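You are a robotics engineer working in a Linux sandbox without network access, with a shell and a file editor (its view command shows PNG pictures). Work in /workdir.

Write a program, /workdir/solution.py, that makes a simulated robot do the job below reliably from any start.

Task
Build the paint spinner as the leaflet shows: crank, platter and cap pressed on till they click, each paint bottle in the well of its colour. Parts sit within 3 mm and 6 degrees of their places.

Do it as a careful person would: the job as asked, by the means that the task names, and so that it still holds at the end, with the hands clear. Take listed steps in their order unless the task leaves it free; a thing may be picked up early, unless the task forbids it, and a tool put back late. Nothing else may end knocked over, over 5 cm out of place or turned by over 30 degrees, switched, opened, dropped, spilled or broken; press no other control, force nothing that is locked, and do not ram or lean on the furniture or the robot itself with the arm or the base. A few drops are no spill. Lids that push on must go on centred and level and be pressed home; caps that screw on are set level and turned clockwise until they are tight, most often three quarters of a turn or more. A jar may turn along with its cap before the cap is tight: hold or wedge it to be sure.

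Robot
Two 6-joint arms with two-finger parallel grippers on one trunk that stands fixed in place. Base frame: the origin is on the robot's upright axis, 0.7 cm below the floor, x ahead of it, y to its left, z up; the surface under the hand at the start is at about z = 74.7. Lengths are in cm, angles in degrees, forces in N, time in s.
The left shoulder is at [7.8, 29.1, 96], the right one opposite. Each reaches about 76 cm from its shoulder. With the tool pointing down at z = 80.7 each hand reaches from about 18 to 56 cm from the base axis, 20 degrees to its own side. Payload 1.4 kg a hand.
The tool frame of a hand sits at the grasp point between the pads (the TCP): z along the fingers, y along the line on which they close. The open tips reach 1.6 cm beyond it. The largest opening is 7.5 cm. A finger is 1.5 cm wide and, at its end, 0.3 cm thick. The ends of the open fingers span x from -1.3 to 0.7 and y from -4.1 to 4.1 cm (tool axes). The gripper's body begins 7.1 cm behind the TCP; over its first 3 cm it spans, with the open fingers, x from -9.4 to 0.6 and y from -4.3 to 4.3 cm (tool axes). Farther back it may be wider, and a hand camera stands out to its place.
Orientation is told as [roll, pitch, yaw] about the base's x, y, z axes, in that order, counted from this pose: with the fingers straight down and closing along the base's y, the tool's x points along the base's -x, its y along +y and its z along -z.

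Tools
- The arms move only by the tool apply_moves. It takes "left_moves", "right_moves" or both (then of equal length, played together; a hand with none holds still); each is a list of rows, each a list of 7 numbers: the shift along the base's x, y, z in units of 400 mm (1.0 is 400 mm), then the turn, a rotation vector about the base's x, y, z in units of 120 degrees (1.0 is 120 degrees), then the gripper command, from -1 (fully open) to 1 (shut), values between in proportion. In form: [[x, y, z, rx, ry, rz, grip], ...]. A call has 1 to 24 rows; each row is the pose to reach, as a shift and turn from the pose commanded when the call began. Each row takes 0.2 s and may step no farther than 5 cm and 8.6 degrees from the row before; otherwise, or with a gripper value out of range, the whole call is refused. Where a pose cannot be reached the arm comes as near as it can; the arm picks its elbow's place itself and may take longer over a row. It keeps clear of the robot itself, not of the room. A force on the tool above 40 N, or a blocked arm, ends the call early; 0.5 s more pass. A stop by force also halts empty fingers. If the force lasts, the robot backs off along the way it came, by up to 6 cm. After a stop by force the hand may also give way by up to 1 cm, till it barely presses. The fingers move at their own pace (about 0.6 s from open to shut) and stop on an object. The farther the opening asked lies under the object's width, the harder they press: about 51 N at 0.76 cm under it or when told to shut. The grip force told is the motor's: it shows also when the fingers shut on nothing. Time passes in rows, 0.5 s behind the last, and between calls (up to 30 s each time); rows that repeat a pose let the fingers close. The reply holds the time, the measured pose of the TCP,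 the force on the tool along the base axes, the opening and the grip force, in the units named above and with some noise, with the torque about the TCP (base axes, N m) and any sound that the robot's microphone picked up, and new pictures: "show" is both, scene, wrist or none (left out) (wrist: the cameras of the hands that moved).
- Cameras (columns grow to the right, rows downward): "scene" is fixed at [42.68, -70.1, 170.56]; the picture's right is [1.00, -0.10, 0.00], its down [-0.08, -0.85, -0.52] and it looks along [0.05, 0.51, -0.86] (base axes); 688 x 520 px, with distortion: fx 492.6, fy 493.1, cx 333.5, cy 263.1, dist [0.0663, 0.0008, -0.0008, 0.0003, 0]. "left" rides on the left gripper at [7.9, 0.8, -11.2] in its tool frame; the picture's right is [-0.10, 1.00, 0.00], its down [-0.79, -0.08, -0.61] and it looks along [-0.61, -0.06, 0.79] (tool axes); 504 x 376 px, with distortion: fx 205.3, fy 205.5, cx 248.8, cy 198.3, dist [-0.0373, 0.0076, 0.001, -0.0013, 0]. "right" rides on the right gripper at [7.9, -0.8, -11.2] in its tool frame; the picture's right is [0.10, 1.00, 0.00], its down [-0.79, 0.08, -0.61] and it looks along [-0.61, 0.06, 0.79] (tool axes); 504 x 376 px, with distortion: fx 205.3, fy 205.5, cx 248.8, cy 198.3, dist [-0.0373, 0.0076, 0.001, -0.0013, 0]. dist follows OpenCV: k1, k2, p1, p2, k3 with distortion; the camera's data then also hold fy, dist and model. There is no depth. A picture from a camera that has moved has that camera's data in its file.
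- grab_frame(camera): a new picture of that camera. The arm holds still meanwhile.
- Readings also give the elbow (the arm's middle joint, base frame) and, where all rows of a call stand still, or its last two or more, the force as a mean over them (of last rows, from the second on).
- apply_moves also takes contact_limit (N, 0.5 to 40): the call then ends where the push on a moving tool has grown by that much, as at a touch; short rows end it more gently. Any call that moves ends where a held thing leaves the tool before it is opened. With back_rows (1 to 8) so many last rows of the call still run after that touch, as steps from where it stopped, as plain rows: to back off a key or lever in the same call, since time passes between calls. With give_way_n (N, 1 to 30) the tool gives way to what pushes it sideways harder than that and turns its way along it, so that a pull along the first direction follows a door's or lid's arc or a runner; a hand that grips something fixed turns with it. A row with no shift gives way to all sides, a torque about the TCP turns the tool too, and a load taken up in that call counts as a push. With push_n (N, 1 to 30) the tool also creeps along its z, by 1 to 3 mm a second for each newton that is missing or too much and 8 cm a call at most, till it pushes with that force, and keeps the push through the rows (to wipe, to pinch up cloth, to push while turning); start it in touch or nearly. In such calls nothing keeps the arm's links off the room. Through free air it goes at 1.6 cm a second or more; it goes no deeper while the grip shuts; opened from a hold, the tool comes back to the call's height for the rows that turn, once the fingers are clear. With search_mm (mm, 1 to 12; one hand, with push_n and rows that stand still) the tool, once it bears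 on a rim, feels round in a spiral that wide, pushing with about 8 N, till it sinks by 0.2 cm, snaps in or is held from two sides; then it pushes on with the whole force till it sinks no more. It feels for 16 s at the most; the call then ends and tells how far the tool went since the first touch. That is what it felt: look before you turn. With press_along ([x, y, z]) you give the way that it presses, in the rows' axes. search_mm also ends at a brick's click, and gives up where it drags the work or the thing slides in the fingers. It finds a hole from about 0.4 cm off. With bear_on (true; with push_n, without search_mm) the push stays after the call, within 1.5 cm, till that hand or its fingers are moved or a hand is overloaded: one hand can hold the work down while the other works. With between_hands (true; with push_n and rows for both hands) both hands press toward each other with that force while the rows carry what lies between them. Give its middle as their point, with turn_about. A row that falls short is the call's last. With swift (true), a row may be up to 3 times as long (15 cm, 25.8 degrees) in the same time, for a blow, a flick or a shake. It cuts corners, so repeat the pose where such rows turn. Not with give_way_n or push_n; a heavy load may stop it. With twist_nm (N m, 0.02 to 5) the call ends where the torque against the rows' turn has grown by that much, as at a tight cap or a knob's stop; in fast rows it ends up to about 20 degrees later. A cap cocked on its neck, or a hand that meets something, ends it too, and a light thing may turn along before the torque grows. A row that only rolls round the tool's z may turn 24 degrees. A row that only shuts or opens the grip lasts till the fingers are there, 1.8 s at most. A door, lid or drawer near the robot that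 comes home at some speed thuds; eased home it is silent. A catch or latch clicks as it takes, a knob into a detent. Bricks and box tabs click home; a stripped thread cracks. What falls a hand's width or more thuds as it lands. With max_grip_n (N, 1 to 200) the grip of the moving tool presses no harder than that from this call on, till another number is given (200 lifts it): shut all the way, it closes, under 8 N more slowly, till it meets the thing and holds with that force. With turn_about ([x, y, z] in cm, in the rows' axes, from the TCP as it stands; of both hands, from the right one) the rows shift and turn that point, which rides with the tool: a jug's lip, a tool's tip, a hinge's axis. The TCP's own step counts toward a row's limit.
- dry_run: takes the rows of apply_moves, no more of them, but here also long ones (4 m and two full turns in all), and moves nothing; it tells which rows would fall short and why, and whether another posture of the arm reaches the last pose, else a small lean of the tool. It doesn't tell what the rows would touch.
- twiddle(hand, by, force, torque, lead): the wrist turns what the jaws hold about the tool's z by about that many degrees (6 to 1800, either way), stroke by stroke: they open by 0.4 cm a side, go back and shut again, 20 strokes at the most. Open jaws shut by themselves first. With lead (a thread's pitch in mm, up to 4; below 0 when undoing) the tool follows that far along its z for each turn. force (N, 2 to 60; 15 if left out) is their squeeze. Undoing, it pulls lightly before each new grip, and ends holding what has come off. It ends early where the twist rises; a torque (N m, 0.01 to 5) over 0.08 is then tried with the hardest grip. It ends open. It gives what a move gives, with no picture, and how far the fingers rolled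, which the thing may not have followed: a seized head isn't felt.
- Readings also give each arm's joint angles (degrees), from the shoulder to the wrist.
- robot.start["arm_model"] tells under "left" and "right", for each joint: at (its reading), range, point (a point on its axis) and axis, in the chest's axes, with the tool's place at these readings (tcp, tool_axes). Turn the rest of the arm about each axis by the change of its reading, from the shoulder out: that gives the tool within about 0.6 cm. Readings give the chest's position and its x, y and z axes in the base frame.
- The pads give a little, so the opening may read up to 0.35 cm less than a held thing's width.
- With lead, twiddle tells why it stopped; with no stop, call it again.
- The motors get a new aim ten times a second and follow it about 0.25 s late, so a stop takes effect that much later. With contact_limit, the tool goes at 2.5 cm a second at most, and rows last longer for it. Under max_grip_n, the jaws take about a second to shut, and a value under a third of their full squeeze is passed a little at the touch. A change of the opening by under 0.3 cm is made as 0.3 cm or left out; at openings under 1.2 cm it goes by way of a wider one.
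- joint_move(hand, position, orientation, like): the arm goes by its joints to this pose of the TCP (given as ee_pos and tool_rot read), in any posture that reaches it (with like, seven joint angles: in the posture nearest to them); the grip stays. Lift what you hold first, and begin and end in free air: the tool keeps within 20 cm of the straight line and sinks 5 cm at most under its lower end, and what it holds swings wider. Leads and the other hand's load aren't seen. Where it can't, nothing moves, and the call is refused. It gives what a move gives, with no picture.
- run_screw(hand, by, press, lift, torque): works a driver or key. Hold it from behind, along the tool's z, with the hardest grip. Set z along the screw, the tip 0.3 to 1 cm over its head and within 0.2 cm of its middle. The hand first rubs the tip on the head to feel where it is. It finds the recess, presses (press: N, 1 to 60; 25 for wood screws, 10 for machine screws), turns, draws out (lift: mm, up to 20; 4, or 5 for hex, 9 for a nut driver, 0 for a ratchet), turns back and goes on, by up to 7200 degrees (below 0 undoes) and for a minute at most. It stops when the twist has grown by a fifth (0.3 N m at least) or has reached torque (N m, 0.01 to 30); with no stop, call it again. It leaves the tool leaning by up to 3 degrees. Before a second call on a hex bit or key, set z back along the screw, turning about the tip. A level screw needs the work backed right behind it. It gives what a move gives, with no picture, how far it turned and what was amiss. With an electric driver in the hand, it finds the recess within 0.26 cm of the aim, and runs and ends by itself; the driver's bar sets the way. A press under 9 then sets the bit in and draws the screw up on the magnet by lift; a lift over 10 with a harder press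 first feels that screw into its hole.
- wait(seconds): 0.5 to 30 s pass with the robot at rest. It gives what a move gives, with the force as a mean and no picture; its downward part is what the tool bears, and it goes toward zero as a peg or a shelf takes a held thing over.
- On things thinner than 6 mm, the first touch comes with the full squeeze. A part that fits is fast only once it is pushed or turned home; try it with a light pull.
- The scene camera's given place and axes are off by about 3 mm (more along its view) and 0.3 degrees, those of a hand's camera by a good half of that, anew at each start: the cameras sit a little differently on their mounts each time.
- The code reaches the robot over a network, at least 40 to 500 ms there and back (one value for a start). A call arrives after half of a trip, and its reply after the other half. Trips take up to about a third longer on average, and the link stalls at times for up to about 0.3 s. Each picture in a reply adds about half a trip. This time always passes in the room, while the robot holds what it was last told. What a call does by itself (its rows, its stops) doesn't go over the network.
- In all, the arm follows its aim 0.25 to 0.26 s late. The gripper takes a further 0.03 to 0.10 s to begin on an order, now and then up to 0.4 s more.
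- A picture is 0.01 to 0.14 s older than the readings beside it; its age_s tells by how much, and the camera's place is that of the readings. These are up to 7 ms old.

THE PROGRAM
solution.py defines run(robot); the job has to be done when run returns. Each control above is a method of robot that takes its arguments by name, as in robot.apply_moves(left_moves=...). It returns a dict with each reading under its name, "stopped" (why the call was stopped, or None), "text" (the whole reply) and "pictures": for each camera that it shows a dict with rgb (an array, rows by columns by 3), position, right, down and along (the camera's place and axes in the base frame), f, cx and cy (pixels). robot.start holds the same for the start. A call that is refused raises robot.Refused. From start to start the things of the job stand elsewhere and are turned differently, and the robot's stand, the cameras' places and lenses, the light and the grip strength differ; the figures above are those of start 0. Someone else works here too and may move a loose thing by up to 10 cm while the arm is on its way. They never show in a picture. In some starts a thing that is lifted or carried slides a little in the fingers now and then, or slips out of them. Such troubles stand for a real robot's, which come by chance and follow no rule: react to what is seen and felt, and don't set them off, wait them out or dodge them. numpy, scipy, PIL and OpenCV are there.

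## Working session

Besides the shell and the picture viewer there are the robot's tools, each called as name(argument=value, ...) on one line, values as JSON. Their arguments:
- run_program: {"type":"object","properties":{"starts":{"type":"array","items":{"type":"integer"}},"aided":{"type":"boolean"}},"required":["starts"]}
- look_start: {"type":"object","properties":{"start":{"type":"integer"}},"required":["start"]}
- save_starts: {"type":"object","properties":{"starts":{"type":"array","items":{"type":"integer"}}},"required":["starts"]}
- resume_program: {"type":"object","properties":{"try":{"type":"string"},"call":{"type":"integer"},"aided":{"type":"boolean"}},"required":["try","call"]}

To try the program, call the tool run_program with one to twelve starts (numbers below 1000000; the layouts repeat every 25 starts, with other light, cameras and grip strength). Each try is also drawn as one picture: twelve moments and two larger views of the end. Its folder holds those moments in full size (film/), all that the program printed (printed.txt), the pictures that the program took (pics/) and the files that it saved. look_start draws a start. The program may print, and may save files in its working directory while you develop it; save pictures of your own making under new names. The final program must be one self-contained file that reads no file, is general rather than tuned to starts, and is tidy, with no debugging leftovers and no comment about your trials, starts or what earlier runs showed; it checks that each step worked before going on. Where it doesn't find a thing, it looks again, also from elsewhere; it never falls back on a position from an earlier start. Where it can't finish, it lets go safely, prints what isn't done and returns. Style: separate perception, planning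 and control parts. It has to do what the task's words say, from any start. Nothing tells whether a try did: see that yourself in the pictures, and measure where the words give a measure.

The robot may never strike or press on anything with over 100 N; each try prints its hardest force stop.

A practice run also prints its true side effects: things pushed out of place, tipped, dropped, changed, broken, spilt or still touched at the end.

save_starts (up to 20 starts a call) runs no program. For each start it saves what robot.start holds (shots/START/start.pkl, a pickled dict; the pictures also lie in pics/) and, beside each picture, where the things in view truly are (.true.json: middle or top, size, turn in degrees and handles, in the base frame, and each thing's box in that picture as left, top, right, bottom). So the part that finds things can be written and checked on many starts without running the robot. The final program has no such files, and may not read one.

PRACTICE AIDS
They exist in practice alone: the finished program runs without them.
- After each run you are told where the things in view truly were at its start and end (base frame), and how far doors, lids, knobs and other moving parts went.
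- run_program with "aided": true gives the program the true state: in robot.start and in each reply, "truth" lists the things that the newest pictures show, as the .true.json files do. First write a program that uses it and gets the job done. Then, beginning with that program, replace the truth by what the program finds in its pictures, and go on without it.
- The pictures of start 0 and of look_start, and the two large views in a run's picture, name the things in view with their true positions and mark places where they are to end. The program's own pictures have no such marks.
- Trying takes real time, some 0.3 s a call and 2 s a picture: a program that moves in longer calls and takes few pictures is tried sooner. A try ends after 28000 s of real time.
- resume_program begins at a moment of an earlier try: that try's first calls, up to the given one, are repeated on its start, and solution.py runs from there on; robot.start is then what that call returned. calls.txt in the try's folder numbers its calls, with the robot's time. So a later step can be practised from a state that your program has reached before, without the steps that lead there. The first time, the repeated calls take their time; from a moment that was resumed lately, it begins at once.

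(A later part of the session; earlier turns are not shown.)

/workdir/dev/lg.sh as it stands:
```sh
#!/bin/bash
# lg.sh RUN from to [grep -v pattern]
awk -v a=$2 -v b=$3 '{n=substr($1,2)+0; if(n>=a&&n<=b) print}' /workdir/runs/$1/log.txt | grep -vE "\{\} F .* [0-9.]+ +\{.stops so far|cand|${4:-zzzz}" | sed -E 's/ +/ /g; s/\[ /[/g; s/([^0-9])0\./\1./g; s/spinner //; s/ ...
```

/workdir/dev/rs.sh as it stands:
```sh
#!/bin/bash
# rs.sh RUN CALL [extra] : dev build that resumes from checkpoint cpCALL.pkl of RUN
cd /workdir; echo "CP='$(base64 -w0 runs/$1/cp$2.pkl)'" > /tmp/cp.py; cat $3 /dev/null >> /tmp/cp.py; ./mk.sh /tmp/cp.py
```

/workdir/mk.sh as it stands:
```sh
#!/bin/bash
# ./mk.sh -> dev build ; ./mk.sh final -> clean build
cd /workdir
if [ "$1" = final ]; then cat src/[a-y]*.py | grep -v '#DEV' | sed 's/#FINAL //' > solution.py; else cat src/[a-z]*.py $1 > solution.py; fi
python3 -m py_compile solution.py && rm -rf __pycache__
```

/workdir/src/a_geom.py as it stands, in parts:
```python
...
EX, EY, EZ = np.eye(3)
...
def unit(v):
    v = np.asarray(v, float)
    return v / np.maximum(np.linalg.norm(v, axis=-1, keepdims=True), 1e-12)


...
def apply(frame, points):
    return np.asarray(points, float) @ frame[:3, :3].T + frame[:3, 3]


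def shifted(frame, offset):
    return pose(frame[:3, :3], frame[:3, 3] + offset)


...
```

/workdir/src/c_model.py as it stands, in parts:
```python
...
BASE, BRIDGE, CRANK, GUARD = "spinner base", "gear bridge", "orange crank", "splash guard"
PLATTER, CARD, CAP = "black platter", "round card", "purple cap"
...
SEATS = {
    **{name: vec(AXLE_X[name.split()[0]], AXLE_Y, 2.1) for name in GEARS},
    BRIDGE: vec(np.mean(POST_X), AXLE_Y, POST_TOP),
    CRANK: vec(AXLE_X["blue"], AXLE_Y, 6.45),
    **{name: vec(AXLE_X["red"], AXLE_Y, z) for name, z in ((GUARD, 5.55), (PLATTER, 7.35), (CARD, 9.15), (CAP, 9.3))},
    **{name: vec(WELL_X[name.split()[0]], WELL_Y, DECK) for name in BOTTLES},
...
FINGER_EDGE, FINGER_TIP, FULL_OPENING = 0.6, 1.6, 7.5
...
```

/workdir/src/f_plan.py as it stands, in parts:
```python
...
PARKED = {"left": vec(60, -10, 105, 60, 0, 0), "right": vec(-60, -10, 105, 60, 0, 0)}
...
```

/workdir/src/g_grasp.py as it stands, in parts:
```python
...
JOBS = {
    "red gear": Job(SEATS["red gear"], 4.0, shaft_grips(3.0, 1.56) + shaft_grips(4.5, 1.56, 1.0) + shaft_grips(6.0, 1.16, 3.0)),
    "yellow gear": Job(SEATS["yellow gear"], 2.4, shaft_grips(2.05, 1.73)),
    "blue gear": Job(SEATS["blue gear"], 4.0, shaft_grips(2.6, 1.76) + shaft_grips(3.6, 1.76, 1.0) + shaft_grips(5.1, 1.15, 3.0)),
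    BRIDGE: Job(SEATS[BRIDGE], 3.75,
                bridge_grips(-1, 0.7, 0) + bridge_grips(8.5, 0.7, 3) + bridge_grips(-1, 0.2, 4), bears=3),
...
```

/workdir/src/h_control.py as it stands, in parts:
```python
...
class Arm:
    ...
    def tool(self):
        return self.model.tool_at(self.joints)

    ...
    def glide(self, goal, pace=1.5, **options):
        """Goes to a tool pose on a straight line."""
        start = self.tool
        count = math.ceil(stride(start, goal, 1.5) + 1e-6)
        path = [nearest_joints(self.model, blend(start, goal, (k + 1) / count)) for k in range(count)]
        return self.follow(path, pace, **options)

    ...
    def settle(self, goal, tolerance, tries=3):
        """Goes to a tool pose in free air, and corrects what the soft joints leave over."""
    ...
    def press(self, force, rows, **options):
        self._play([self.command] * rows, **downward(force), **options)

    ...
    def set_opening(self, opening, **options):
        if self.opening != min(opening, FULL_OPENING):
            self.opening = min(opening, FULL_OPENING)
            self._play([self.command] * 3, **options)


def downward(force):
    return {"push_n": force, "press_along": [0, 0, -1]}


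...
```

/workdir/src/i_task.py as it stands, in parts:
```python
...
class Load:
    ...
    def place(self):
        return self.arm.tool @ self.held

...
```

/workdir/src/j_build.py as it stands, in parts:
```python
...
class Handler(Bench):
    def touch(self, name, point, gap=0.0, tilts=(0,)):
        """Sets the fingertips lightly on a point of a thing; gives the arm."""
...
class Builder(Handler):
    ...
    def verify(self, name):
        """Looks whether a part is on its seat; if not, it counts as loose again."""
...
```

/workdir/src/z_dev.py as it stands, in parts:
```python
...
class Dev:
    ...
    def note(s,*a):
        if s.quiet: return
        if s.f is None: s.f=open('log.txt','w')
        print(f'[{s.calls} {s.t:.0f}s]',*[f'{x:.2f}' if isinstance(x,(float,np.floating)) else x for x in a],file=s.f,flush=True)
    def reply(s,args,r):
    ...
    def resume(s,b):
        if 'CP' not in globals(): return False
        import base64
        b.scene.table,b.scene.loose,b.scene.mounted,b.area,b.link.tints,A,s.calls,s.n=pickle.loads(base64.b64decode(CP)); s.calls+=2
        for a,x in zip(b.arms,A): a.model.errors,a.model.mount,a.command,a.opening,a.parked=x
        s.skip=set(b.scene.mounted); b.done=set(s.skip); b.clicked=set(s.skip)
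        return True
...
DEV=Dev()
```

View /workdir/view/v.png

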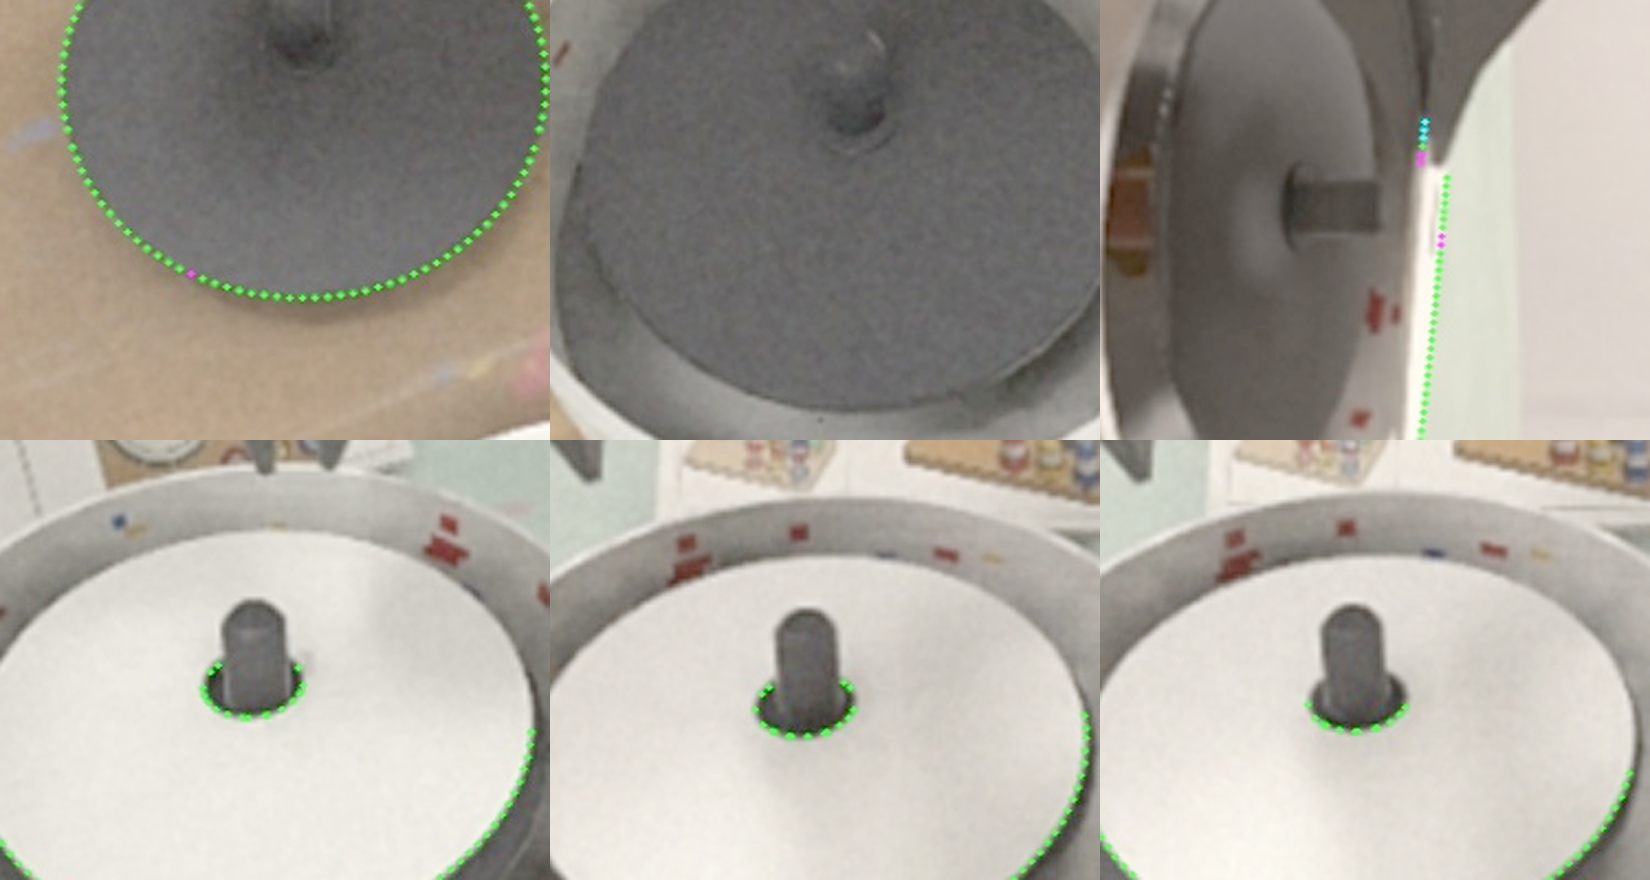

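```bash
cd /workdir && cat > exp/cd.py <<'EOF'

def run(robot):
    DEV.reply('start', robot.start)
    b=Builder(robot); DEV.resume(b)
    for a in b.arms: a.command=a.reading; a.opening=a.gap; a.parked=abs(a.joints-PARKED[a.hand]).max()<5
    b.scene.loose.pop(CARD,None); b.scene.mounted[CARD]=JOBS[CARD].seat
    b.verify(CARD)
    for k in range(3):
        arm=b.touch(CARD, apply(b.scene.place(CARD), EZ * 0.15), 4.5)
        s=arm.tool
        arm.press(8,2,search_mm=6); DEV.note('moved',arm.tool[:3,3]-s[:3,3])
        arm.settle(shifted(arm.tool, EZ * 3.5), 0.6)
        arm.set_opening(FULL_OPENING)
        b.verify(CARD)
EOF
dev/rs.sh 017_start0 519 exp/cd.py
```

```text
(no output)
```

resume_program(try="017_start0", call=550, aided=true)

```text
start 0: the program ran to its end; ended at 1171 s after 62 calls; force stops 1, the hardest at 44 N; side effects: none; picture: runs/018_start0/film.png
truly, at the start (base frame, cm): spinner base middle [52.5, 5.3, 77.7], turned -89.0 degrees; red gear middle [77.7, -26.5, 78.0], turned -136.0 degrees; yellow gear middle [42.6, -51.5, 76.0], turned 65.0 degrees; blue gear middle [74.0, -40.8, 77.6], turned 41.0 degrees; gear bridge middle [48.7, -24.8, 77.6], turned -84.0 degrees; splash guard middle [45.7, 44.9, 77.8], turned -84.0 degrees; round card middle [35.0, 31.0, 77.8], turned -84.0 degrees; red paint bottle middle [42.3, -23.8, 79.7], turned -173.0 degrees; yellow paint bottle middle [59.8, -27.0, 79.7], turned 23.0 degrees; blue paint bottle middle [36.4, 4.9, 78.9], turned 145.0 degrees; orange crank middle [34.3, -27.0, 76.0], turned 83.0 degrees; black platter middle [50.8, 30.5, 77.3], turned 77.0 degrees; purple cap middle [32.0, 15.5, 76.0], turned 120.0 degrees; bowl board middle [40.2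, 38.4, 76.7], turned -84.0 degrees; gear board middle [49.2, -24.8, 75.8], turned -84.0 degrees
truly, at the end (base frame, cm): spinner base middle [49.6, 6.2, 77.7], turned -74.0 degrees; yellow gear middle [51.6, 8.3, 78.1], turned 82.0 degrees; blue gear middle [53.5, 1.6, 79.7], turned 112.0 degrees; gear bridge middle [52.2, 6.1, 80.6], turned -74.0 degrees; splash guard middle [50.3, 12.7, 82.6], turned -138.0 degrees; round card middle [50.4, 12.3, 84.0], turned -117.0 degrees; red paint bottle middle [42.2, -23.8, 79.7], turned -173.0 degrees; yellow paint bottle middle [59.7, -27.1, 79.7], turned 23.0 degrees; blue paint bottle middle [36.0, 4.5, 78.9], turned 152.0 degrees; orange crank middle [53.8, 0.3, 83.5], turned -77.0 degrees; black platter middle [50.4, 12.7, 84.0], turned 59.0 degrees; purple cap middle [32.0, 15.5, 76.0], turned 120.0 degrees; spinner leaflet middle [79.1, 10.5, 87.9], turned -70.0 degrees; bowl board middle [40.2, 38.4, 76.7], turned -84.0 degrees; gear board middle [49.1, -24.8, 75.8], turned -84.0 degrees
```

```bash
cd /workdir && dev/lg.sh 018_start0 0 999 "base base|max_grip" 250; dev/lg.sh 017_start0 519 530 "zzz" 220
```

```text
[523] fit#242 base base .93 42 err [-.01 -.21 .65] tilt .1/0 yaw -1.0
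[523] fit#243 base base .95 42 err [-.01 -.21 .65] tilt .1/0 yaw -1.0
[527] fit#244 base base .97 37 err [-.26 -.33 .53] tilt .3/0 yaw -.4
[527] fit#245 base base .97 37 err [-.26 -.32 .53] tilt .4/0 yaw -.4
[531] fit#246 base base .91 86 err [-.01 -.56 .62] tilt .3/0 yaw -1.0
[531] fit#247 track round card .99 71 err [.01 -.59 .54] tilt 2.0/1 yaw -.0
[531] ON BASE [.32 -.13 .13] 1.82 -1.23 T [.36 -.07 -.05] tilt 1 yaw -42
[536] fit#248 base base .94 289 err [-.05 -.42 .63] tilt .2/0 yaw -.9
[541] . l 5 [. . .] {'push_n': 2} F [.0, -.6, 1.4] gap 4.50 .00 
[542] . l 4 [. . .] {'push_n': 2} F [-.2, 1.5, 1.9] gap 4.50 .00 
[543] . l 4 [. . .] {'push_n': 2} F [-3.8, 1.4, 2.1] gap 4.50 .10 
[544] . l 4 [. . .] {'push_n': 2} F [2.7, -2.1, 5.4] gap 4.50 .00 
[545] . l 2 [. . .] {'push_n': 8, 'search_mm': 6} F [4.9, 1.7, 10.2] gap 4.49 .10 {'the left tool went since the first touch': '[-.09, -.19, .0]'}
[545] moved [-.23 -.51 -.09]
[550] fit#249 base base .96 278 err [.02 -.43 .66] tilt .2/0 yaw -.8
[550] fit#250 track round card 1.00 68 err [.03 -.42 .65] tilt 1.4/1 yaw -.0
[550] ON BASE [.32 -.15 .25] 1.59 .43 T [.36 -.07 -.05] tilt 1 yaw -43
[552] fit#251 base base .96 279 err [-.06 -.4 .58] tilt .1/0 yaw -.8
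[557] . l 5 [. . .] {'push_n': 2} F [.4, -1.2, .9] gap 4.50 .10 
[558] . l 4 [. . .] {'push_n': 2} F [.0, .4, 1.0] gap 4.50 .10 
[559] . l 4 [. . .] {'push_n': 2} F [-1.6, .6, 3.0] gap 4.50 .00 
[560] . l 4 [. . .] {'push_n': 2} F [1.9, -2.1, 6.7] gap 4.50 .00 
[561] . l 2 [. . .] {'push_n': 8, 'search_mm': 6} F [2.9, -.1, 9.5] gap 4.49 .00 {'the left tool went since the first touch': '[-.07, -.18, -.01]'}
[561] moved [-.21 -.52 -.05]
[566] fit#252 base base .94 285 err [-. -.38 .65] tilt .3/0 yaw -.9
[566] fit#253 track round card 1.00 66 err [.04 -.37 .64] tilt 1.5/1 yaw .0
[566] ON BASE [.34 -.14 .25] 1.77 1.79 T [.36 -.07 -.05] tilt 1 yaw -43
[568] fit#254 base base .97 290 err [.06 -.41 .64] tilt .2/0 yaw -.9
[572] . l 5 [. . .] {'push_n': 2} F [-5.1, 2.6, -.1] gap 4.50 .10 
[573] . l 4 [. . .] {'push_n': 2} F [-4.7, 2.3, -.7] gap 4.50 .10 
[574] . l 4 [. . .] {'push_n': 2} F [2.3, -1.2, 2.9] gap 4.50 .10 
[575] . l 4 [. . .] {'push_n': 2} F [.0, -.3, 2.9] gap 4.50 .00 
[576] . l 2 [. . .] {'push_n': 8, 'search_mm': 6} F [4.1, .0, 10.9] gap 4.49 .00 {'the left tool went since the first touch': '[-.09, -.19, -.01]'}
[576] moved [-.23 -.49 -.11]
[581] fit#255 base base .94 277 err [.01 -.39 .66] tilt .3/0 yaw -.8
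[581] fit#256 track round card 1.00 67 err [.02 -.38 .67] tilt 1.4/1 yaw .0
[581] ON BASE [.33 -.16 .28] 1.63 .21 T [.36 -.07 -.05] tilt 1 yaw -43
[519] fit#241 base base .94 313 err [-.04 -.45 .66] tilt .2/0 yaw -.9
[519] ===== round card
[519] plan round card right 11.85 slant 74.00 [65. 62. 99. -56. 15. 88.] [4.2 . .07] 5.45 None
[523] fit#242 track round card 1.00 143 err [-.18 -.41 .8 ] tilt .4/0 yaw .0
[523] fit#243 track bowl board 1.00 147 err [-.16 -.28 .71] tilt .8/0 yaw .0
[523] plan round card right 9.30 slant 73.33 [66. 62. 98. -55. 9. 89.] [4.2 . .07] 5.45 None
[526] . r 6 [.07 .06 -4.43] {'contact_limit': 10} F [-.5, -1.9, 2.4] gap 5.50 .10 {'stops so far': '1, the hardest at 44 N'}
[529] . r 5 [.78 2.56 -.82] {'contact_limit': 10} F [-.8, -3.1, 2.5] gap 5.50 .00 {'stops so far': '1, the hardest at 44 N'}
```

```bash
cd /workdir && cat > exp/cd.py <<'EOF'

def run(robot):
    DEV.reply('start', robot.start)
    b=Builder(robot); DEV.resume(b)
    for a in b.arms: a.command=a.reading; a.opening=a.gap; a.parked=abs(a.joints-PARKED[a.hand]).max()<5
    b.scene.loose.pop(CARD,None); b.scene.mounted[CARD]=JOBS[CARD].seat
    b.verify(CARD)
    for k in range(3):
        off=b.scene.place(BASE)[:3,:2]@(b.scene.mounted[CARD][:2,3]-SEATS[CARD][:2])
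        arm=b.touch(CARD, apply(b.scene.place(BASE), SEATS[CARD]+EZ * 0.15)+unit(off)*4.2)
        s=arm.tool
        arm.glide(shifted(s,-off-unit(off)*.5),.1,**downward(2)); DEV.note('moved',off,arm.tool[:3,3]-s[:3,3])
        arm.settle(shifted(arm.tool, EZ * 3.5), 0.6)
        arm.set_opening(FULL_OPENING)
        b.verify(CARD)
EOF
dev/rs.sh 017_start0 519 exp/cd.py
```

```text
(no output)
```

resume_program(try="017_start0", call=550, aided=true)

```text
start 0: the program ran to its end; ended at 1123 s after 58 calls; force stops 0; side effects: none; picture: runs/019_start0/film.png
truly, at the start (base frame, cm): spinner base middle [52.5, 5.3, 77.7], turned -89.0 degrees; red gear middle [77.7, -26.5, 78.0], turned -136.0 degrees; yellow gear middle [42.6, -51.5, 76.0], turned 65.0 degrees; blue gear middle [74.0, -40.8, 77.6], turned 41.0 degrees; gear bridge middle [48.7, -24.8, 77.6], turned -84.0 degrees; splash guard middle [45.7, 44.9, 77.8], turned -84.0 degrees; round card middle [35.0, 31.0, 77.8], turned -84.0 degrees; red paint bottle middle [42.3, -23.8, 79.7], turned -173.0 degrees; yellow paint bottle middle [59.8, -27.0, 79.7], turned 23.0 degrees; blue paint bottle middle [36.4, 4.9, 78.9], turned 145.0 degrees; orange crank middle [34.3, -27.0, 76.0], turned 83.0 degrees; black platter middle [50.8, 30.5, 77.3], turned 77.0 degrees; purple cap middle [32.0, 15.5, 76.0], turned 120.0 degrees; bowl board middle [40.2, 38.4, 76.7], turned -84.0 degrees; gear board middle [49.2, -24.8, 75.8], turned -84.0 degrees
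truly, at the end (base frame, cm): spinner base middle [49.6, 6.2, 77.7], turned -74.0 degrees; yellow gear middle [51.6, 8.3, 78.1], turned 81.0 degrees; blue gear middle [53.5, 1.6, 79.7], turned 112.0 degrees; gear bridge middle [52.2, 6.1, 80.6], turned -74.0 degrees; splash guard middle [50.3, 12.7, 82.6], turned -138.0 degrees; round card middle [50.5, 12.6, 84.0], turned -112.0 degrees; red paint bottle middle [42.2, -23.8, 79.7], turned -173.0 degrees; yellow paint bottle middle [59.7, -27.1, 79.7], turned 23.0 degrees; blue paint bottle middle [36.0, 4.5, 78.9], turned 152.0 degrees; orange crank middle [53.8, 0.3, 83.5], turned -77.0 degrees; black platter middle [50.4, 12.7, 84.0], turned 65.0 degrees; purple cap middle [32.0, 15.5, 76.0], turned 120.0 degrees; spinner leaflet middle [79.1, 10.5, 87.9], turned -70.0 degrees; bowl board middle [40.2, 38.4, 76.7], turned -84.0 degrees; gear board middle [49.1, -24.8, 75.8], turned -84.0 degrees
```

```bash
cd /workdir && dev/lg.sh 019_start0 0 999 "fit#|max_grip|\[\. \. \.\]" 250; grep -m1 -B3 "44 N" runs/017_start0/log.txt | cut -c1-260
```

```text
[531] ON BASE [.33 -.16 .17] 1.78 -3.30 T [.36 -.07 -.05] tilt 1 yaw -42
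[542] . l 5 [. . .] {'push_n': 2} F [1.4, -1.3, .9] gap .00 35.30 
[543] . l 4 [. . .] {'push_n': 2} F [4.2, -2.0, 5.1] gap .00 35.40 
[544] . l 4 [. . .] {'push_n': 2} F [-3.5, .9, 1.6] gap .00 35.40 
[545] . l 12 [.18 .87 .01] {'push_n': 2} F [3.3, -2.9, 3.6] gap .00 35.60 
[545] moved [-.07 -.37 -. ] [.17 .31 .04]
[549] ON BASE [.32 -.13 .26] 1.75 -4.16 T [.36 -.07 -.05] tilt 1 yaw -41
[557] . l 5 [. . .] {'push_n': 2} F [-2.3, 1.9, .3] gap .00 31.80 
[558] . l 4 [. . .] {'push_n': 2} F [3.5, -3.5, 4.6] gap .00 32.70 
[559] . l 4 [. . .] {'push_n': 2} F [.7, -.9, 3.6] gap .00 32.00 
[560] . l 12 [.12 .85 . ] {'push_n': 2} F [3.9, -4.4, 3.4] gap .00 32.10 
[560] moved [-.04 -.34 . ] [.14 .28 .04]
[564] ON BASE [.07 -.03 .32] 1.59 -3.87 T [.1 .11 -.05] tilt 1 yaw -40
[570] . l 5 [. . .] {'push_n': 2} F [.3, .0, .8] gap .00 39.30 
[571] . l 4 [. . .] {'push_n': 2} F [2.8, -2.1, 4.6] gap .00 39.00 
[572] . l 4 [. . .] {'push_n': 2} F [-2.2, .7, 2.5] gap .00 39.10 
[573] . l 9 [.06 .58 . ] {'push_n': 2} F [1.7, -2.1, 3.7] gap .00 39.50 
[573] moved [-.01 -.07 . ] [.09 .18 .03]
[577] ON BASE [.03 -.05 .32] 1.88 -4.08 T [.1 .11 -.05] tilt 1 yaw -38
[110 231s] fit#52 held3.0 red gear 0.66 88 err [ 0.74 -0.67  0.85] tilt 8.3/1 yaw -14.9
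[110 231s] fit#53 base spinner base 0.65 280 err [-0.12 -0.8   0.53] tilt 0.6/0 yaw -0.8
[110 231s] seen [0.03 0.02 2.15] T [-0.07  0.03  2.1 ] tilt 1 yaw -62
[111 247s]   . r 2 [0. 0. 0.] {'push_n': 8, 'search_mm': 4} F [-3.4, -0.6, 8.6] gap 1.47 50.50 row 2 (right hand): the force on the tool passed its limit at 44 N (the readings are from  {'the right tool went since the first touch': '[-1.03, 0.31, 0.57]', 'stop
```

```bash
cd /workdir && sed -i 's/unit(off)\*.5),.1/unit(off)*1.3),.1/' exp/cd.py && dev/rs.sh 017_start0 519 exp/cd.py;  dev/lg.sh 017_start0 46 150 "fit#.*(base base|held0|held\.)|max_grip|push_n.: [123]\}" 170 | head -60
```

```text
[46] cmp red gear err [-.1 -.72 .1 ] tilt .2/0 yaw -.5
[46] cmp yellow gear err [-.23 -.92 .24] tilt 1.8/0 yaw -9.0
[46] cmp blue gear err [-.01 -.8 .03] tilt .7/0 yaw -.3
[46] cmp gear bridge err [.07 -.8 -.11] tilt 3.5/0 yaw .8
[46] cmp orange crank err [-.17 -.63 .35] tilt 90.4/90 yaw -.4
[46] cmp splash guard err [-.17 -.7 .23] tilt 3.5/0 yaw -.0
[46] cmp black platter err [-.37 -.75 -.38] tilt 2.8/0 yaw .0
[46] cmp round card err [-.34 -.54 .36] tilt .3/0 yaw .0
[46] cmp purple cap err [.05 -.48 .22] tilt 1.3/0 yaw -.0
[46] cmp blue paint bottle err [.07 -.62 .15] tilt .9/0 yaw .0
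[46] cmp yellow paint bottle err [.14 -.68 -.16] tilt 1.0/0 yaw .0
[46] cmp red paint bottle err [-.09 -.55 .21] tilt .8/0 yaw .0
[46] cmp gear board err [-.33 -.87 .09] tilt 1.0/0 yaw -.2
[46] cmp bowl board err [-.25 -.57 .11] tilt .2/0 yaw .0
[46] ===== red gear
[46] plan red gear right 6.37 slant 59.88 [-2. 82. 32. 8. 20. 12.] [. . 4.5] 3.36 None
[48] fit#13 track red gear .99 105 err [.07 -.37 .58] tilt .4/0 yaw -.8
[48] plan red gear right 6.35 slant 64.67 [-2. 77. 40. -1. 25. 12.] [. . 6.] 2.96 None
[50] fit#14 track red gear 1.00 78 err [-.07 -.72 .4 ] tilt .1/0 yaw -.6
[50] plan red gear right 4.65 slant 59.92 [-1. 80. 35. 6. 18. 9.] [. . 4.5] 3.36 None
[66] fit#17 base base .74 215 err [-.1 -.5 .59] tilt .3/0 yaw -.4
[68] fit#19 base base .74 268 err [-.1 -.52 .61] tilt .4/0 yaw -.4
[68] hover [-.01 .03 4.44]
[71] fit#21 base base .71 276 err [-.12 -.56 .46] tilt .4/0 yaw -.4
[71] seen [-.45 .72 4.08] T [-.44 .69 3.9 ] tilt 3 yaw -64
[72] . r 2 [. . .] {'push_n': 8, 'search_mm': 4} F [3.1, 1.5, 11.7] gap 1.45 51.20 {'the right tool went since the first touch': '[.0, -.09, -.13]'}
[76] held change [.33 -.02 -.8 ] [1.39 10.13 .38]
[76] fit#24 base base .72 276 err [-.46 -.23 .43] tilt .6/0 yaw .3
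[76] seen [-.42 -.47 4.09] T [-.26 -.21 3.8 ] tilt 5 yaw -69
[80] fit#26 base base .67 285 err [-.18 -.62 .52] tilt .3/0 yaw -.4
[84] hover [.34 .12 4.18]
[87] fit#28 base base .62 300 err [-.23 -.52 .45] tilt .5/0 yaw -.1
[87] seen [.17 .81 4.05] T [.16 .68 3.9 ] tilt 2 yaw -66
[88] . r 2 [. . .] {'push_n': 8, 'search_mm': 4} F [1.5, -.8, 1.1] gap 1.45 51.80 row 2 (right hand): it sank and bears again, or is held from two sides; the commanded po
[89] fit#31 held3.0 red gear .71 86 err [.52 -.28 .75] tilt 5.6/7 yaw -5.7
[89] held change [.14 . -.99] [-.83 11.74 -.22]
[89] fit#32 base base .59 316 err [-.38 -.3 .58] tilt .6/0 yaw .0
[89] seen [-.01 -.01 3.42] T [.25 .28 3.1 ] tilt 7 yaw -69
[92] fit#35 held3.0 red gear .64 83 err [.56 -.39 1.05] tilt 6.3/0 yaw -13.8
[92] fit#36 base base .56 311 err [-.31 -.3 .71] tilt .8/0 yaw .1
[93] hover [.15 .2 3.78]
[96] fit#39 held3.0 red gear .74 82 err [.68 -.58 .87] tilt 7.6/1 yaw 6.7
[96] fit#40 base base .57 289 err [-.16 -.55 .53] tilt .7/0 yaw .0
[96] seen [-.02 .08 2.13] T [-.06 .09 2. ] tilt 1 yaw -68
[97] . r 2 [. . .] {'push_n': 8, 'search_mm': 4} F [5.7, 2.5, 5.6] gap 1.45 51.50 {'the right tool went since the first touch': '[-.59, -.05, 1.03]'}
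[99] fit#43 held3.0 red gear .75 102 err [-.45 -.35 .41] tilt 5.0/5 yaw .9
[99] held change [.02 -.01 -.01] [8.91 .16 .96]
[99] fit#44 base base .40 267 err [-.47 -.69 .47] tilt .7/0 yaw -2.9
[99] fit#45 base base .61 277 err [-.56 -.31 .47] tilt .7/0 yaw .5
[99] seen [-.05 .16 3.23] T [.18 -.22 3. ] tilt 5 yaw -66
[103] fit#48 held3.0 red gear .63 84 err [.66 -.56 .87] tilt 6.2/1 yaw -8.3
[103] fit#49 base base .57 297 err [-.28 -.72 .65] tilt .6/0 yaw -1.1
[107] hover [.26 -.21 3.45]
[110] fit#52 held3.0 red gear .66 88 err [.74 -.67 .85] tilt 8.3/1 yaw -14.9
[110] fit#53 base base .65 280 err [-.12 -.8 .53] tilt .6/0 yaw -.8
[110] seen [.03 .02 2.15] T [-.07 .03 2.1 ] tilt 1 yaw -62
[111] . r 2 [. . .] {'push_n': 8, 'search_mm': 4} F [-3.4, -.6, 8.6] gap 1.47 50.50 row 2 (right hand): the force on the tool passed its limit at 44 N (the readings are f
[116] fit#56 held3.0 red gear .78 100 err [-.28 -.65 .4 ] tilt 3.3/4 yaw -.8
[116] fit#57 base base .40 270 err [-.25 -.86 .42] tilt 1.8/2 yaw -3.8
[116] fit#58 base base .64 271 err [-.35 -.52 .42] tilt 1.7/2 yaw -.5
```

resume_program(try="017_start0", call=550, aided=true)

```text
start 0: the program ran to its end; ended at 1132 s after 60 calls; force stops 0; side effects: none; picture: runs/020_start0/film.png
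truly, at the start (base frame, cm): spinner base middle [52.5, 5.3, 77.7], turned -89.0 degrees; red gear middle [77.7, -26.5, 78.0], turned -136.0 degrees; yellow gear middle [42.6, -51.5, 76.0], turned 65.0 degrees; blue gear middle [74.0, -40.8, 77.6], turned 41.0 degrees; gear bridge middle [48.7, -24.8, 77.6], turned -84.0 degrees; splash guard middle [45.7, 44.9, 77.8], turned -84.0 degrees; round card middle [35.0, 31.0, 77.8], turned -84.0 degrees; red paint bottle middle [42.3, -23.8, 79.7], turned -173.0 degrees; yellow paint bottle middle [59.8, -27.0, 79.7], turned 23.0 degrees; blue paint bottle middle [36.4, 4.9, 78.9], turned 145.0 degrees; orange crank middle [34.3, -27.0, 76.0], turned 83.0 degrees; black platter middle [50.8, 30.5, 77.3], turned 77.0 degrees; purple cap middle [32.0, 15.5, 76.0], turned 120.0 degrees; bowl board middle [40.2, 38.4, 76.7], turned -84.0 degrees; gear board middle [49.2, -24.8, 75.8], turned -84.0 degrees
truly, at the end (base frame, cm): spinner base middle [49.6, 6.2, 77.7], turned -74.0 degrees; yellow gear middle [51.6, 8.3, 78.1], turned 81.0 degrees; blue gear middle [53.5, 1.6, 79.7], turned 112.0 degrees; gear bridge middle [52.2, 6.1, 80.6], turned -74.0 degrees; splash guard middle [50.3, 12.7, 82.6], turned -138.0 degrees; round card middle [50.5, 12.7, 83.9], turned -111.0 degrees; red paint bottle middle [42.2, -23.8, 79.7], turned -173.0 degrees; yellow paint bottle middle [59.7, -27.1, 79.7], turned 23.0 degrees; blue paint bottle middle [36.0, 4.5, 78.9], turned 152.0 degrees; orange crank middle [53.8, 0.3, 83.5], turned -77.0 degrees; black platter middle [50.4, 12.7, 84.0], turned 65.0 degrees; purple cap middle [32.0, 15.5, 76.0], turned 120.0 degrees; spinner leaflet middle [79.1, 10.5, 87.9], turned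 -70.0 degrees; bowl board middle [40.2, 38.4, 76.7], turned -84.0 degrees; gear board middle [49.1, -24.8, 75.8], turned -84.0 degrees
```

```bash
cd /workdir && dev/lg.sh 020_start0 0 999 "fit#|max_grip|\[\. \. \.\]" 250
```

```text
[531] ON BASE [.32 -.2 .18] 1.72 -2.52 T [.36 -.07 -.05] tilt 1 yaw -42
[541] . l 5 [. . .] {'push_n': 2} F [.0, -.4, 1.5] gap .00 35.10 
[542] . l 4 [. . .] {'push_n': 2} F [3.4, -.5, 7.2] gap .00 35.10 
[543] . l 4 [. . .] {'push_n': 2} F [-1.9, 1.2, 3.3] gap .00 35.40 
[544] . l 21 [.49 1.64 .01] {'push_n': 2} F [2.1, -2.8, 3.7] gap .00 35.50 
[544] moved [-.11 -.36 -. ] [.44 .89 .08]
[549] ON BASE [.08 -.02 .31] 1.89 -.69 T [.1 .11 -.05] tilt 1 yaw -40
[555] . l 5 [. . .] {'push_n': 2} F [-.5, -.2, -.4] gap .00 32.40 
[556] . l 4 [. . .] {'push_n': 2} F [.2, .6, 2.1] gap .00 31.90 
[557] . l 4 [. . .] {'push_n': 2} F [-1.6, .0, 2.9] gap .00 32.40 
[558] . l 18 [-.06 1.4 . ] {'push_n': 2} F [2.8, -3.4, 4.1] gap .00 32.30 
[558] moved [. -.08 . ] [.18 .67 .03]
[563] ON BASE [-.04 -.06 .2 ] .16 -1.71 T [-.03 .04 -.05] tilt 0 yaw -36
[570] . l 5 [. . .] {'push_n': 2} F [1.3, -1.4, .3] gap .00 39.10 
[571] . l 4 [. . .] {'push_n': 2} F [-.4, .2, .5] gap .00 39.20 
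[572] . l 4 [. . .] {'push_n': 2} F [-1.2, 1.0, 3.2] gap .00 39.60 
[573] . l 4 [. . .] {'push_n': 2} F [1.7, -.6, 6.5] gap .00 39.80 
[574] . l 17 [1.27 -.5 -.01] {'push_n': 2} F [-7.2, 3.1, 3.8] gap .00 39.80 
[574] moved [-.07 .03 . ] [.2 -.11 .01]
[579] ON BASE [.02 -.04 .24] .27 -2.97 T [-. .14 -.05] tilt 0 yaw -37
```

```bash
cd /workdir && dev/lg.sh 017_start0 60 71 "max_grip" 150; dev/lg.sh 017_start0 84 87 "max_grip" 150; for s in 0 5 6 14 15 20; do echo "## $s"; grep -E "=====|seen|hover" runs/017_start$s/log.txt | grep -v TROUBLE | sed -E 's/ +/ /g; s/\[ /[/g; s/([^0-9])0\./\1./g; s/^\[[0-9]+ [0-9]+s\]//; s/ T .*//' | awk '/=====/{n++; if(n>12) exit; printf "\n%s:", substr($2,1,1) substr($NF,1,3); k=0} /seen/{k++; if(k<5) printf " %s %s %s", $2,$3,$4} ' | grep -E "\].*\[|[1-9]\.[0-9]" | tr '\n' ';'; echo; done
```

```text
[63] fit#15 held.8 red gear 1.00 103 err [-.09 -.59 .46] tilt 1.3/1 yaw .0
[66] fit#16 held.05 red gear .92 98 err [-.04 -.58 .51] tilt .4/2 yaw -.3
[66] fit#17 base base .74 215 err [-.1 -.5 .59] tilt .3/0 yaw -.4
[68] fit#18 held.05 red gear .94 97 err [-.1 -.59 .51] tilt .3/1 yaw -1.2
[68] fit#19 base base .74 268 err [-.1 -.52 .61] tilt .4/0 yaw -.4
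[68] hover [-.01 .03 4.44]
[69] . r 19 [. . .] {'push_n': 3} F [-2.0, -2.8, 4.6] gap 1.46 51.20 
[70] . r 17 [. . .] {'push_n': 3} F [-.2, .2, 4.0] gap 1.46 50.70 
[71] fit#20 held.05 red gear .91 97 err [-.14 -.65 .39] tilt 2.0/3 yaw -.7
[71] fit#21 base base .71 276 err [-.12 -.56 .46] tilt .4/0 yaw -.4
[71] seen [-.45 .72 4.08] T [-.44 .69 3.9 ] tilt 3 yaw -64
[84] hover [.34 .12 4.18]
[85] . r 19 [. . .] {'push_n': 3} F [-1.3, -1.5, 5.3] gap 1.45 51.40 
[86] . r 18 [. . .] {'push_n': 3} F [-1.7, -.5, 4.6] gap 1.45 51.20 
[87] fit#27 held.05 red gear .99 107 err [-.16 -.62 .35] tilt 1.8/2 yaw .9
[87] fit#28 base base .62 300 err [-.23 -.52 .45] tilt .5/0 yaw -.1
[87] seen [.17 .81 4.05] T [.16 .68 3.9 ] tilt 2 yaw -66
## 0
rgea: [-.45 .72 4.08] [-.42 -.47 4.09] [.17 .81 4.05] [-.01 -.01 3.42];
## 5

## 6
rgea: [-.08 .1 2.33] [-.07 .13 -.09];
## 14
rgea: [-.04 .09 .68] [-.07 .09 -.03];rbot: [-.04 .12 1.26] [-.05 .02 .14];
## 15
bgea: [-.08 .09 .58] [-.12 .07 -.03];gbri: [-.21 .3 2.44] [-.03 .01 .08];
## 20
gbri: [-.34 .36 2. [-.2 -.12 2.13] [.03 -.02 .1;
```

```bash
cd /workdir && ls . src dev exp && wc -l src/* && cat mk.sh && cat src/h_control.py
```

```text
.:
dev
exp
mk.sh
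pics
runs
shots
solution.py
src
start0
view

dev:
ba0.py
ba1.py
ba2.py
col.py
col2.py
crop.py
crop2.py
ed.py
fs.py
hv.py
kin.py
kin2.py
kin3.py
lg.sh
lib.py
models.py
ov.sh
rs.sh
sheet.py
show.py
t_base.py
t_plan.py
top.py
tr.py

exp:
br.py
cd.py
e1.py
e2.py
e3.py
e4.py
e5.py
lib0.py

src:
a_geom.py
b0_colour.py
b_shape.py
c_model.py
d_vision.py
e_find.py
f_plan.py
g_grasp.py
h_control.py
i_task.py
j_build.py
z_dev.py
   179 src/a_geom.py
    24 src/b0_colour.py
   150 src/b_shape.py
   154 src/c_model.py
   250 src/d_vision.py
   217 src/e_find.py
    97 src/f_plan.py
   277 src/g_grasp.py
   158 src/h_control.py
   211 src/i_task.py
   311 src/j_build.py
    54 src/z_dev.py
  2082 total
#!/bin/bash
# ./mk.sh -> dev build ; ./mk.sh final -> clean build
cd /workdir
if [ "$1" = final ]; then cat src/[a-y]*.py | grep -v '#DEV' | sed 's/#FINAL //' > solution.py; else cat src/[a-z]*.py $1 > solution.py; fi
python3 -m py_compile solution.py && rm -rf __pycache__


# =====================================================================
# Control: one arm, in true (calibrated) poses
# =====================================================================

class Trouble(Exception):
    """A step did not work."""


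class Link:
    """The robot, its latest readings, and how many clicks it has heard."""

    def __init__(self, robot):
        self.robot, self.readings = robot, dict(robot.start)
        self.tints = {camera: [] for camera in (*HANDS, "scene")}
        self.clicks = 0

    def _call(self, control, **arguments):
        try:
            reply = control(**arguments)
        except self.robot.Refused as refusal:
            raise Trouble(f"a call was refused: {refusal}") from refusal
        DEV.reply(arguments.get('camera', arguments), reply)  #DEV
        self.clicks += any(sound in str(reply.get("heard")) for sound in ("snap", "click"))
        return reply

    def move(self, **arguments):
        reply = self._call(self.robot.apply_moves, **arguments)
        self.readings.update(reply)
        return reply

    def picture(self, camera):
        return Picture(self._call(self.robot.grab_frame, camera=camera)["pictures"][camera], self.tints[camera])


class Arm:
    def __init__(self, link, hand):
        self.link, self.hand = link, hand
        first = link.picture(hand)
        self.model = ArmModel(hand, inv(self.reading) @ first.told)
        self.command, self.opening = self.reading, FULL_OPENING
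        self.parked = False

    def read(self, name):
        return self.link.readings[f"{self.hand}_{name}"]

    @property
    def reading(self):
        turn = Rotation.from_euler("xyz", self.read("tool_rot"), degrees=True).as_matrix()
        return pose(turn @ DOWN, self.read("ee_pos"))

    @property
    def joints(self):
        return solve_joints(self.hand, self.reading)[0]

    @property
    def tool(self):
        return self.model.tool_at(self.joints)

    @property
    def gap(self):
        return self.read("finger_gap")

    def picture(self):
        picture, tool = self.link.picture(self.hand), self.tool
        picture.camera = tool @ self.model.mount
        picture.hand = [(fingers_shape(self.gap), tool), (PALM, tool)]
        return picture

    def _play(self, aims, **options):
        """Sends commanded poses as rows; tells whether they all ran without a stop."""
        grip = float(np.clip(1 - 2 * self.opening / FULL_OPENING, -1, 1))
        for first in range(0, len(aims), 24):
            chunk = aims[first:first + 24]
            steps = [difference(self.command, aim) for aim in chunk]
            rows = [[*map(float, shift / 40), *map(float, turn / 120), grip] for shift, turn in steps]
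            stopped = self.link.move(**{f"{self.hand}_moves": rows}, **options)["stopped"]
            if stopped or "push_n" in options:
                last = min([self.command] + chunk, key=lambda aim: stride(aim, self.reading, 1.0))
                self.command = pose(last[:3, :3], self.reading[:3, 3])
                return not stopped
            self.command = chunk[-1]
        return True

    def follow(self, path, pace=4.0, **options):
        """Goes through joint postures at a pace in cm a row, gently at both ends."""
        aims = [self.command] + [arm_points(self.hand, q)[2] for q in path]
        marks = np.cumsum([0] + [stride(a, b, pace) + 1e-9 for a, b in zip(aims, aims[1:])])
        steps = np.ones(math.ceil(marks[-1]))
        steps = np.concatenate([[0.3, 0.65], steps[1:], [0.65, 0.3]]) if len(steps) > 1 else steps
        stations = np.interp(np.cumsum(steps) / steps.sum() * marks[-1], marks, np.arange(len(aims)))
        index = np.minimum(stations.astype(int), len(aims) - 2)
        return self._play([blend(aims[k], aims[k + 1], at - k) for k, at in zip(index, stations)], **options)

    def glide(self, goal, pace=1.5, **options):
        """Goes to a tool pose on a straight line."""
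        start = self.tool
        count = math.ceil(stride(start, goal, 1.5) + 1e-6)
        path = [nearest_joints(self.model, blend(start, goal, (k + 1) / count)) for k in range(count)]
        return self.follow(path, pace, **options)

    def trim(self):
        """In free air: takes the lag of the joints into the estimate of the commanded pose."""
        self.command = blend(self.command, self.reading, 1.0 if stride(self.command, self.reading, 0.5) > 1 else 0.5)

    def settle(self, goal, tolerance, tries=3):
        """Goes to a tool pose in free air, and corrects what the soft joints leave over."""
        goal = self.model.tool_at(nearest_joints(self.model, goal))
        for _ in range(tries):
            shift, turn = difference(self.tool, goal)
            if norm(shift) < tolerance and norm(turn) < 0.5 + 3 * tolerance:
                return
            self.glide(goal)
            self.trim()

    def feel_way(self, goal):
        """Goes to a tool pose unless something is in the way; friction alone can stop it for a moment."""
        stalls = 0
        while stalls < 2:
            left = stride(self.tool, goal, 0.3)
            if self.glide(goal, contact_limit=10 + 4 * stalls):
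                return True
            stalls += stride(self.tool, goal, 0.3) > left - 1
        return stride(self.tool, goal, 0.4) < 1

    def press(self, force, rows, **options):
        self._play([self.command] * rows, **downward(force), **options)

    def sink(self, depth, force=3):
        """Goes down till the tool bears lightly on something, or by about a depth."""
        floor, before = self.tool[2, 3] - depth, math.inf
        while floor < self.tool[2, 3] < before - 0.12:
            before = self.tool[2, 3]
            self.press(force, int(np.clip((before - floor) / 0.25, 4, 20)))

    def push(self, force, rows=2, **options):
        """Presses straight down, then eases off."""
        self.press(force, rows, **options)
        for _ in range(4):
            if self.read("ft_force")[2] < 5:
                break
            self.press(1, 6)

    def set_opening(self, opening, **options):
        if self.opening != min(opening, FULL_OPENING):
            self.opening = min(opening, FULL_OPENING)
            self._play([self.command] * 3, **options)


def downward(force):
    return {"push_n": force, "press_along": [0, 0, -1]}


def stride(a, b, pace):
    """How many rows lie between two poses at a pace in cm a row."""
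    shift, turn = difference(a, b)
    return max(norm(shift) / pace, norm(turn) / min(7.5, 3 + 3 * pace))
```

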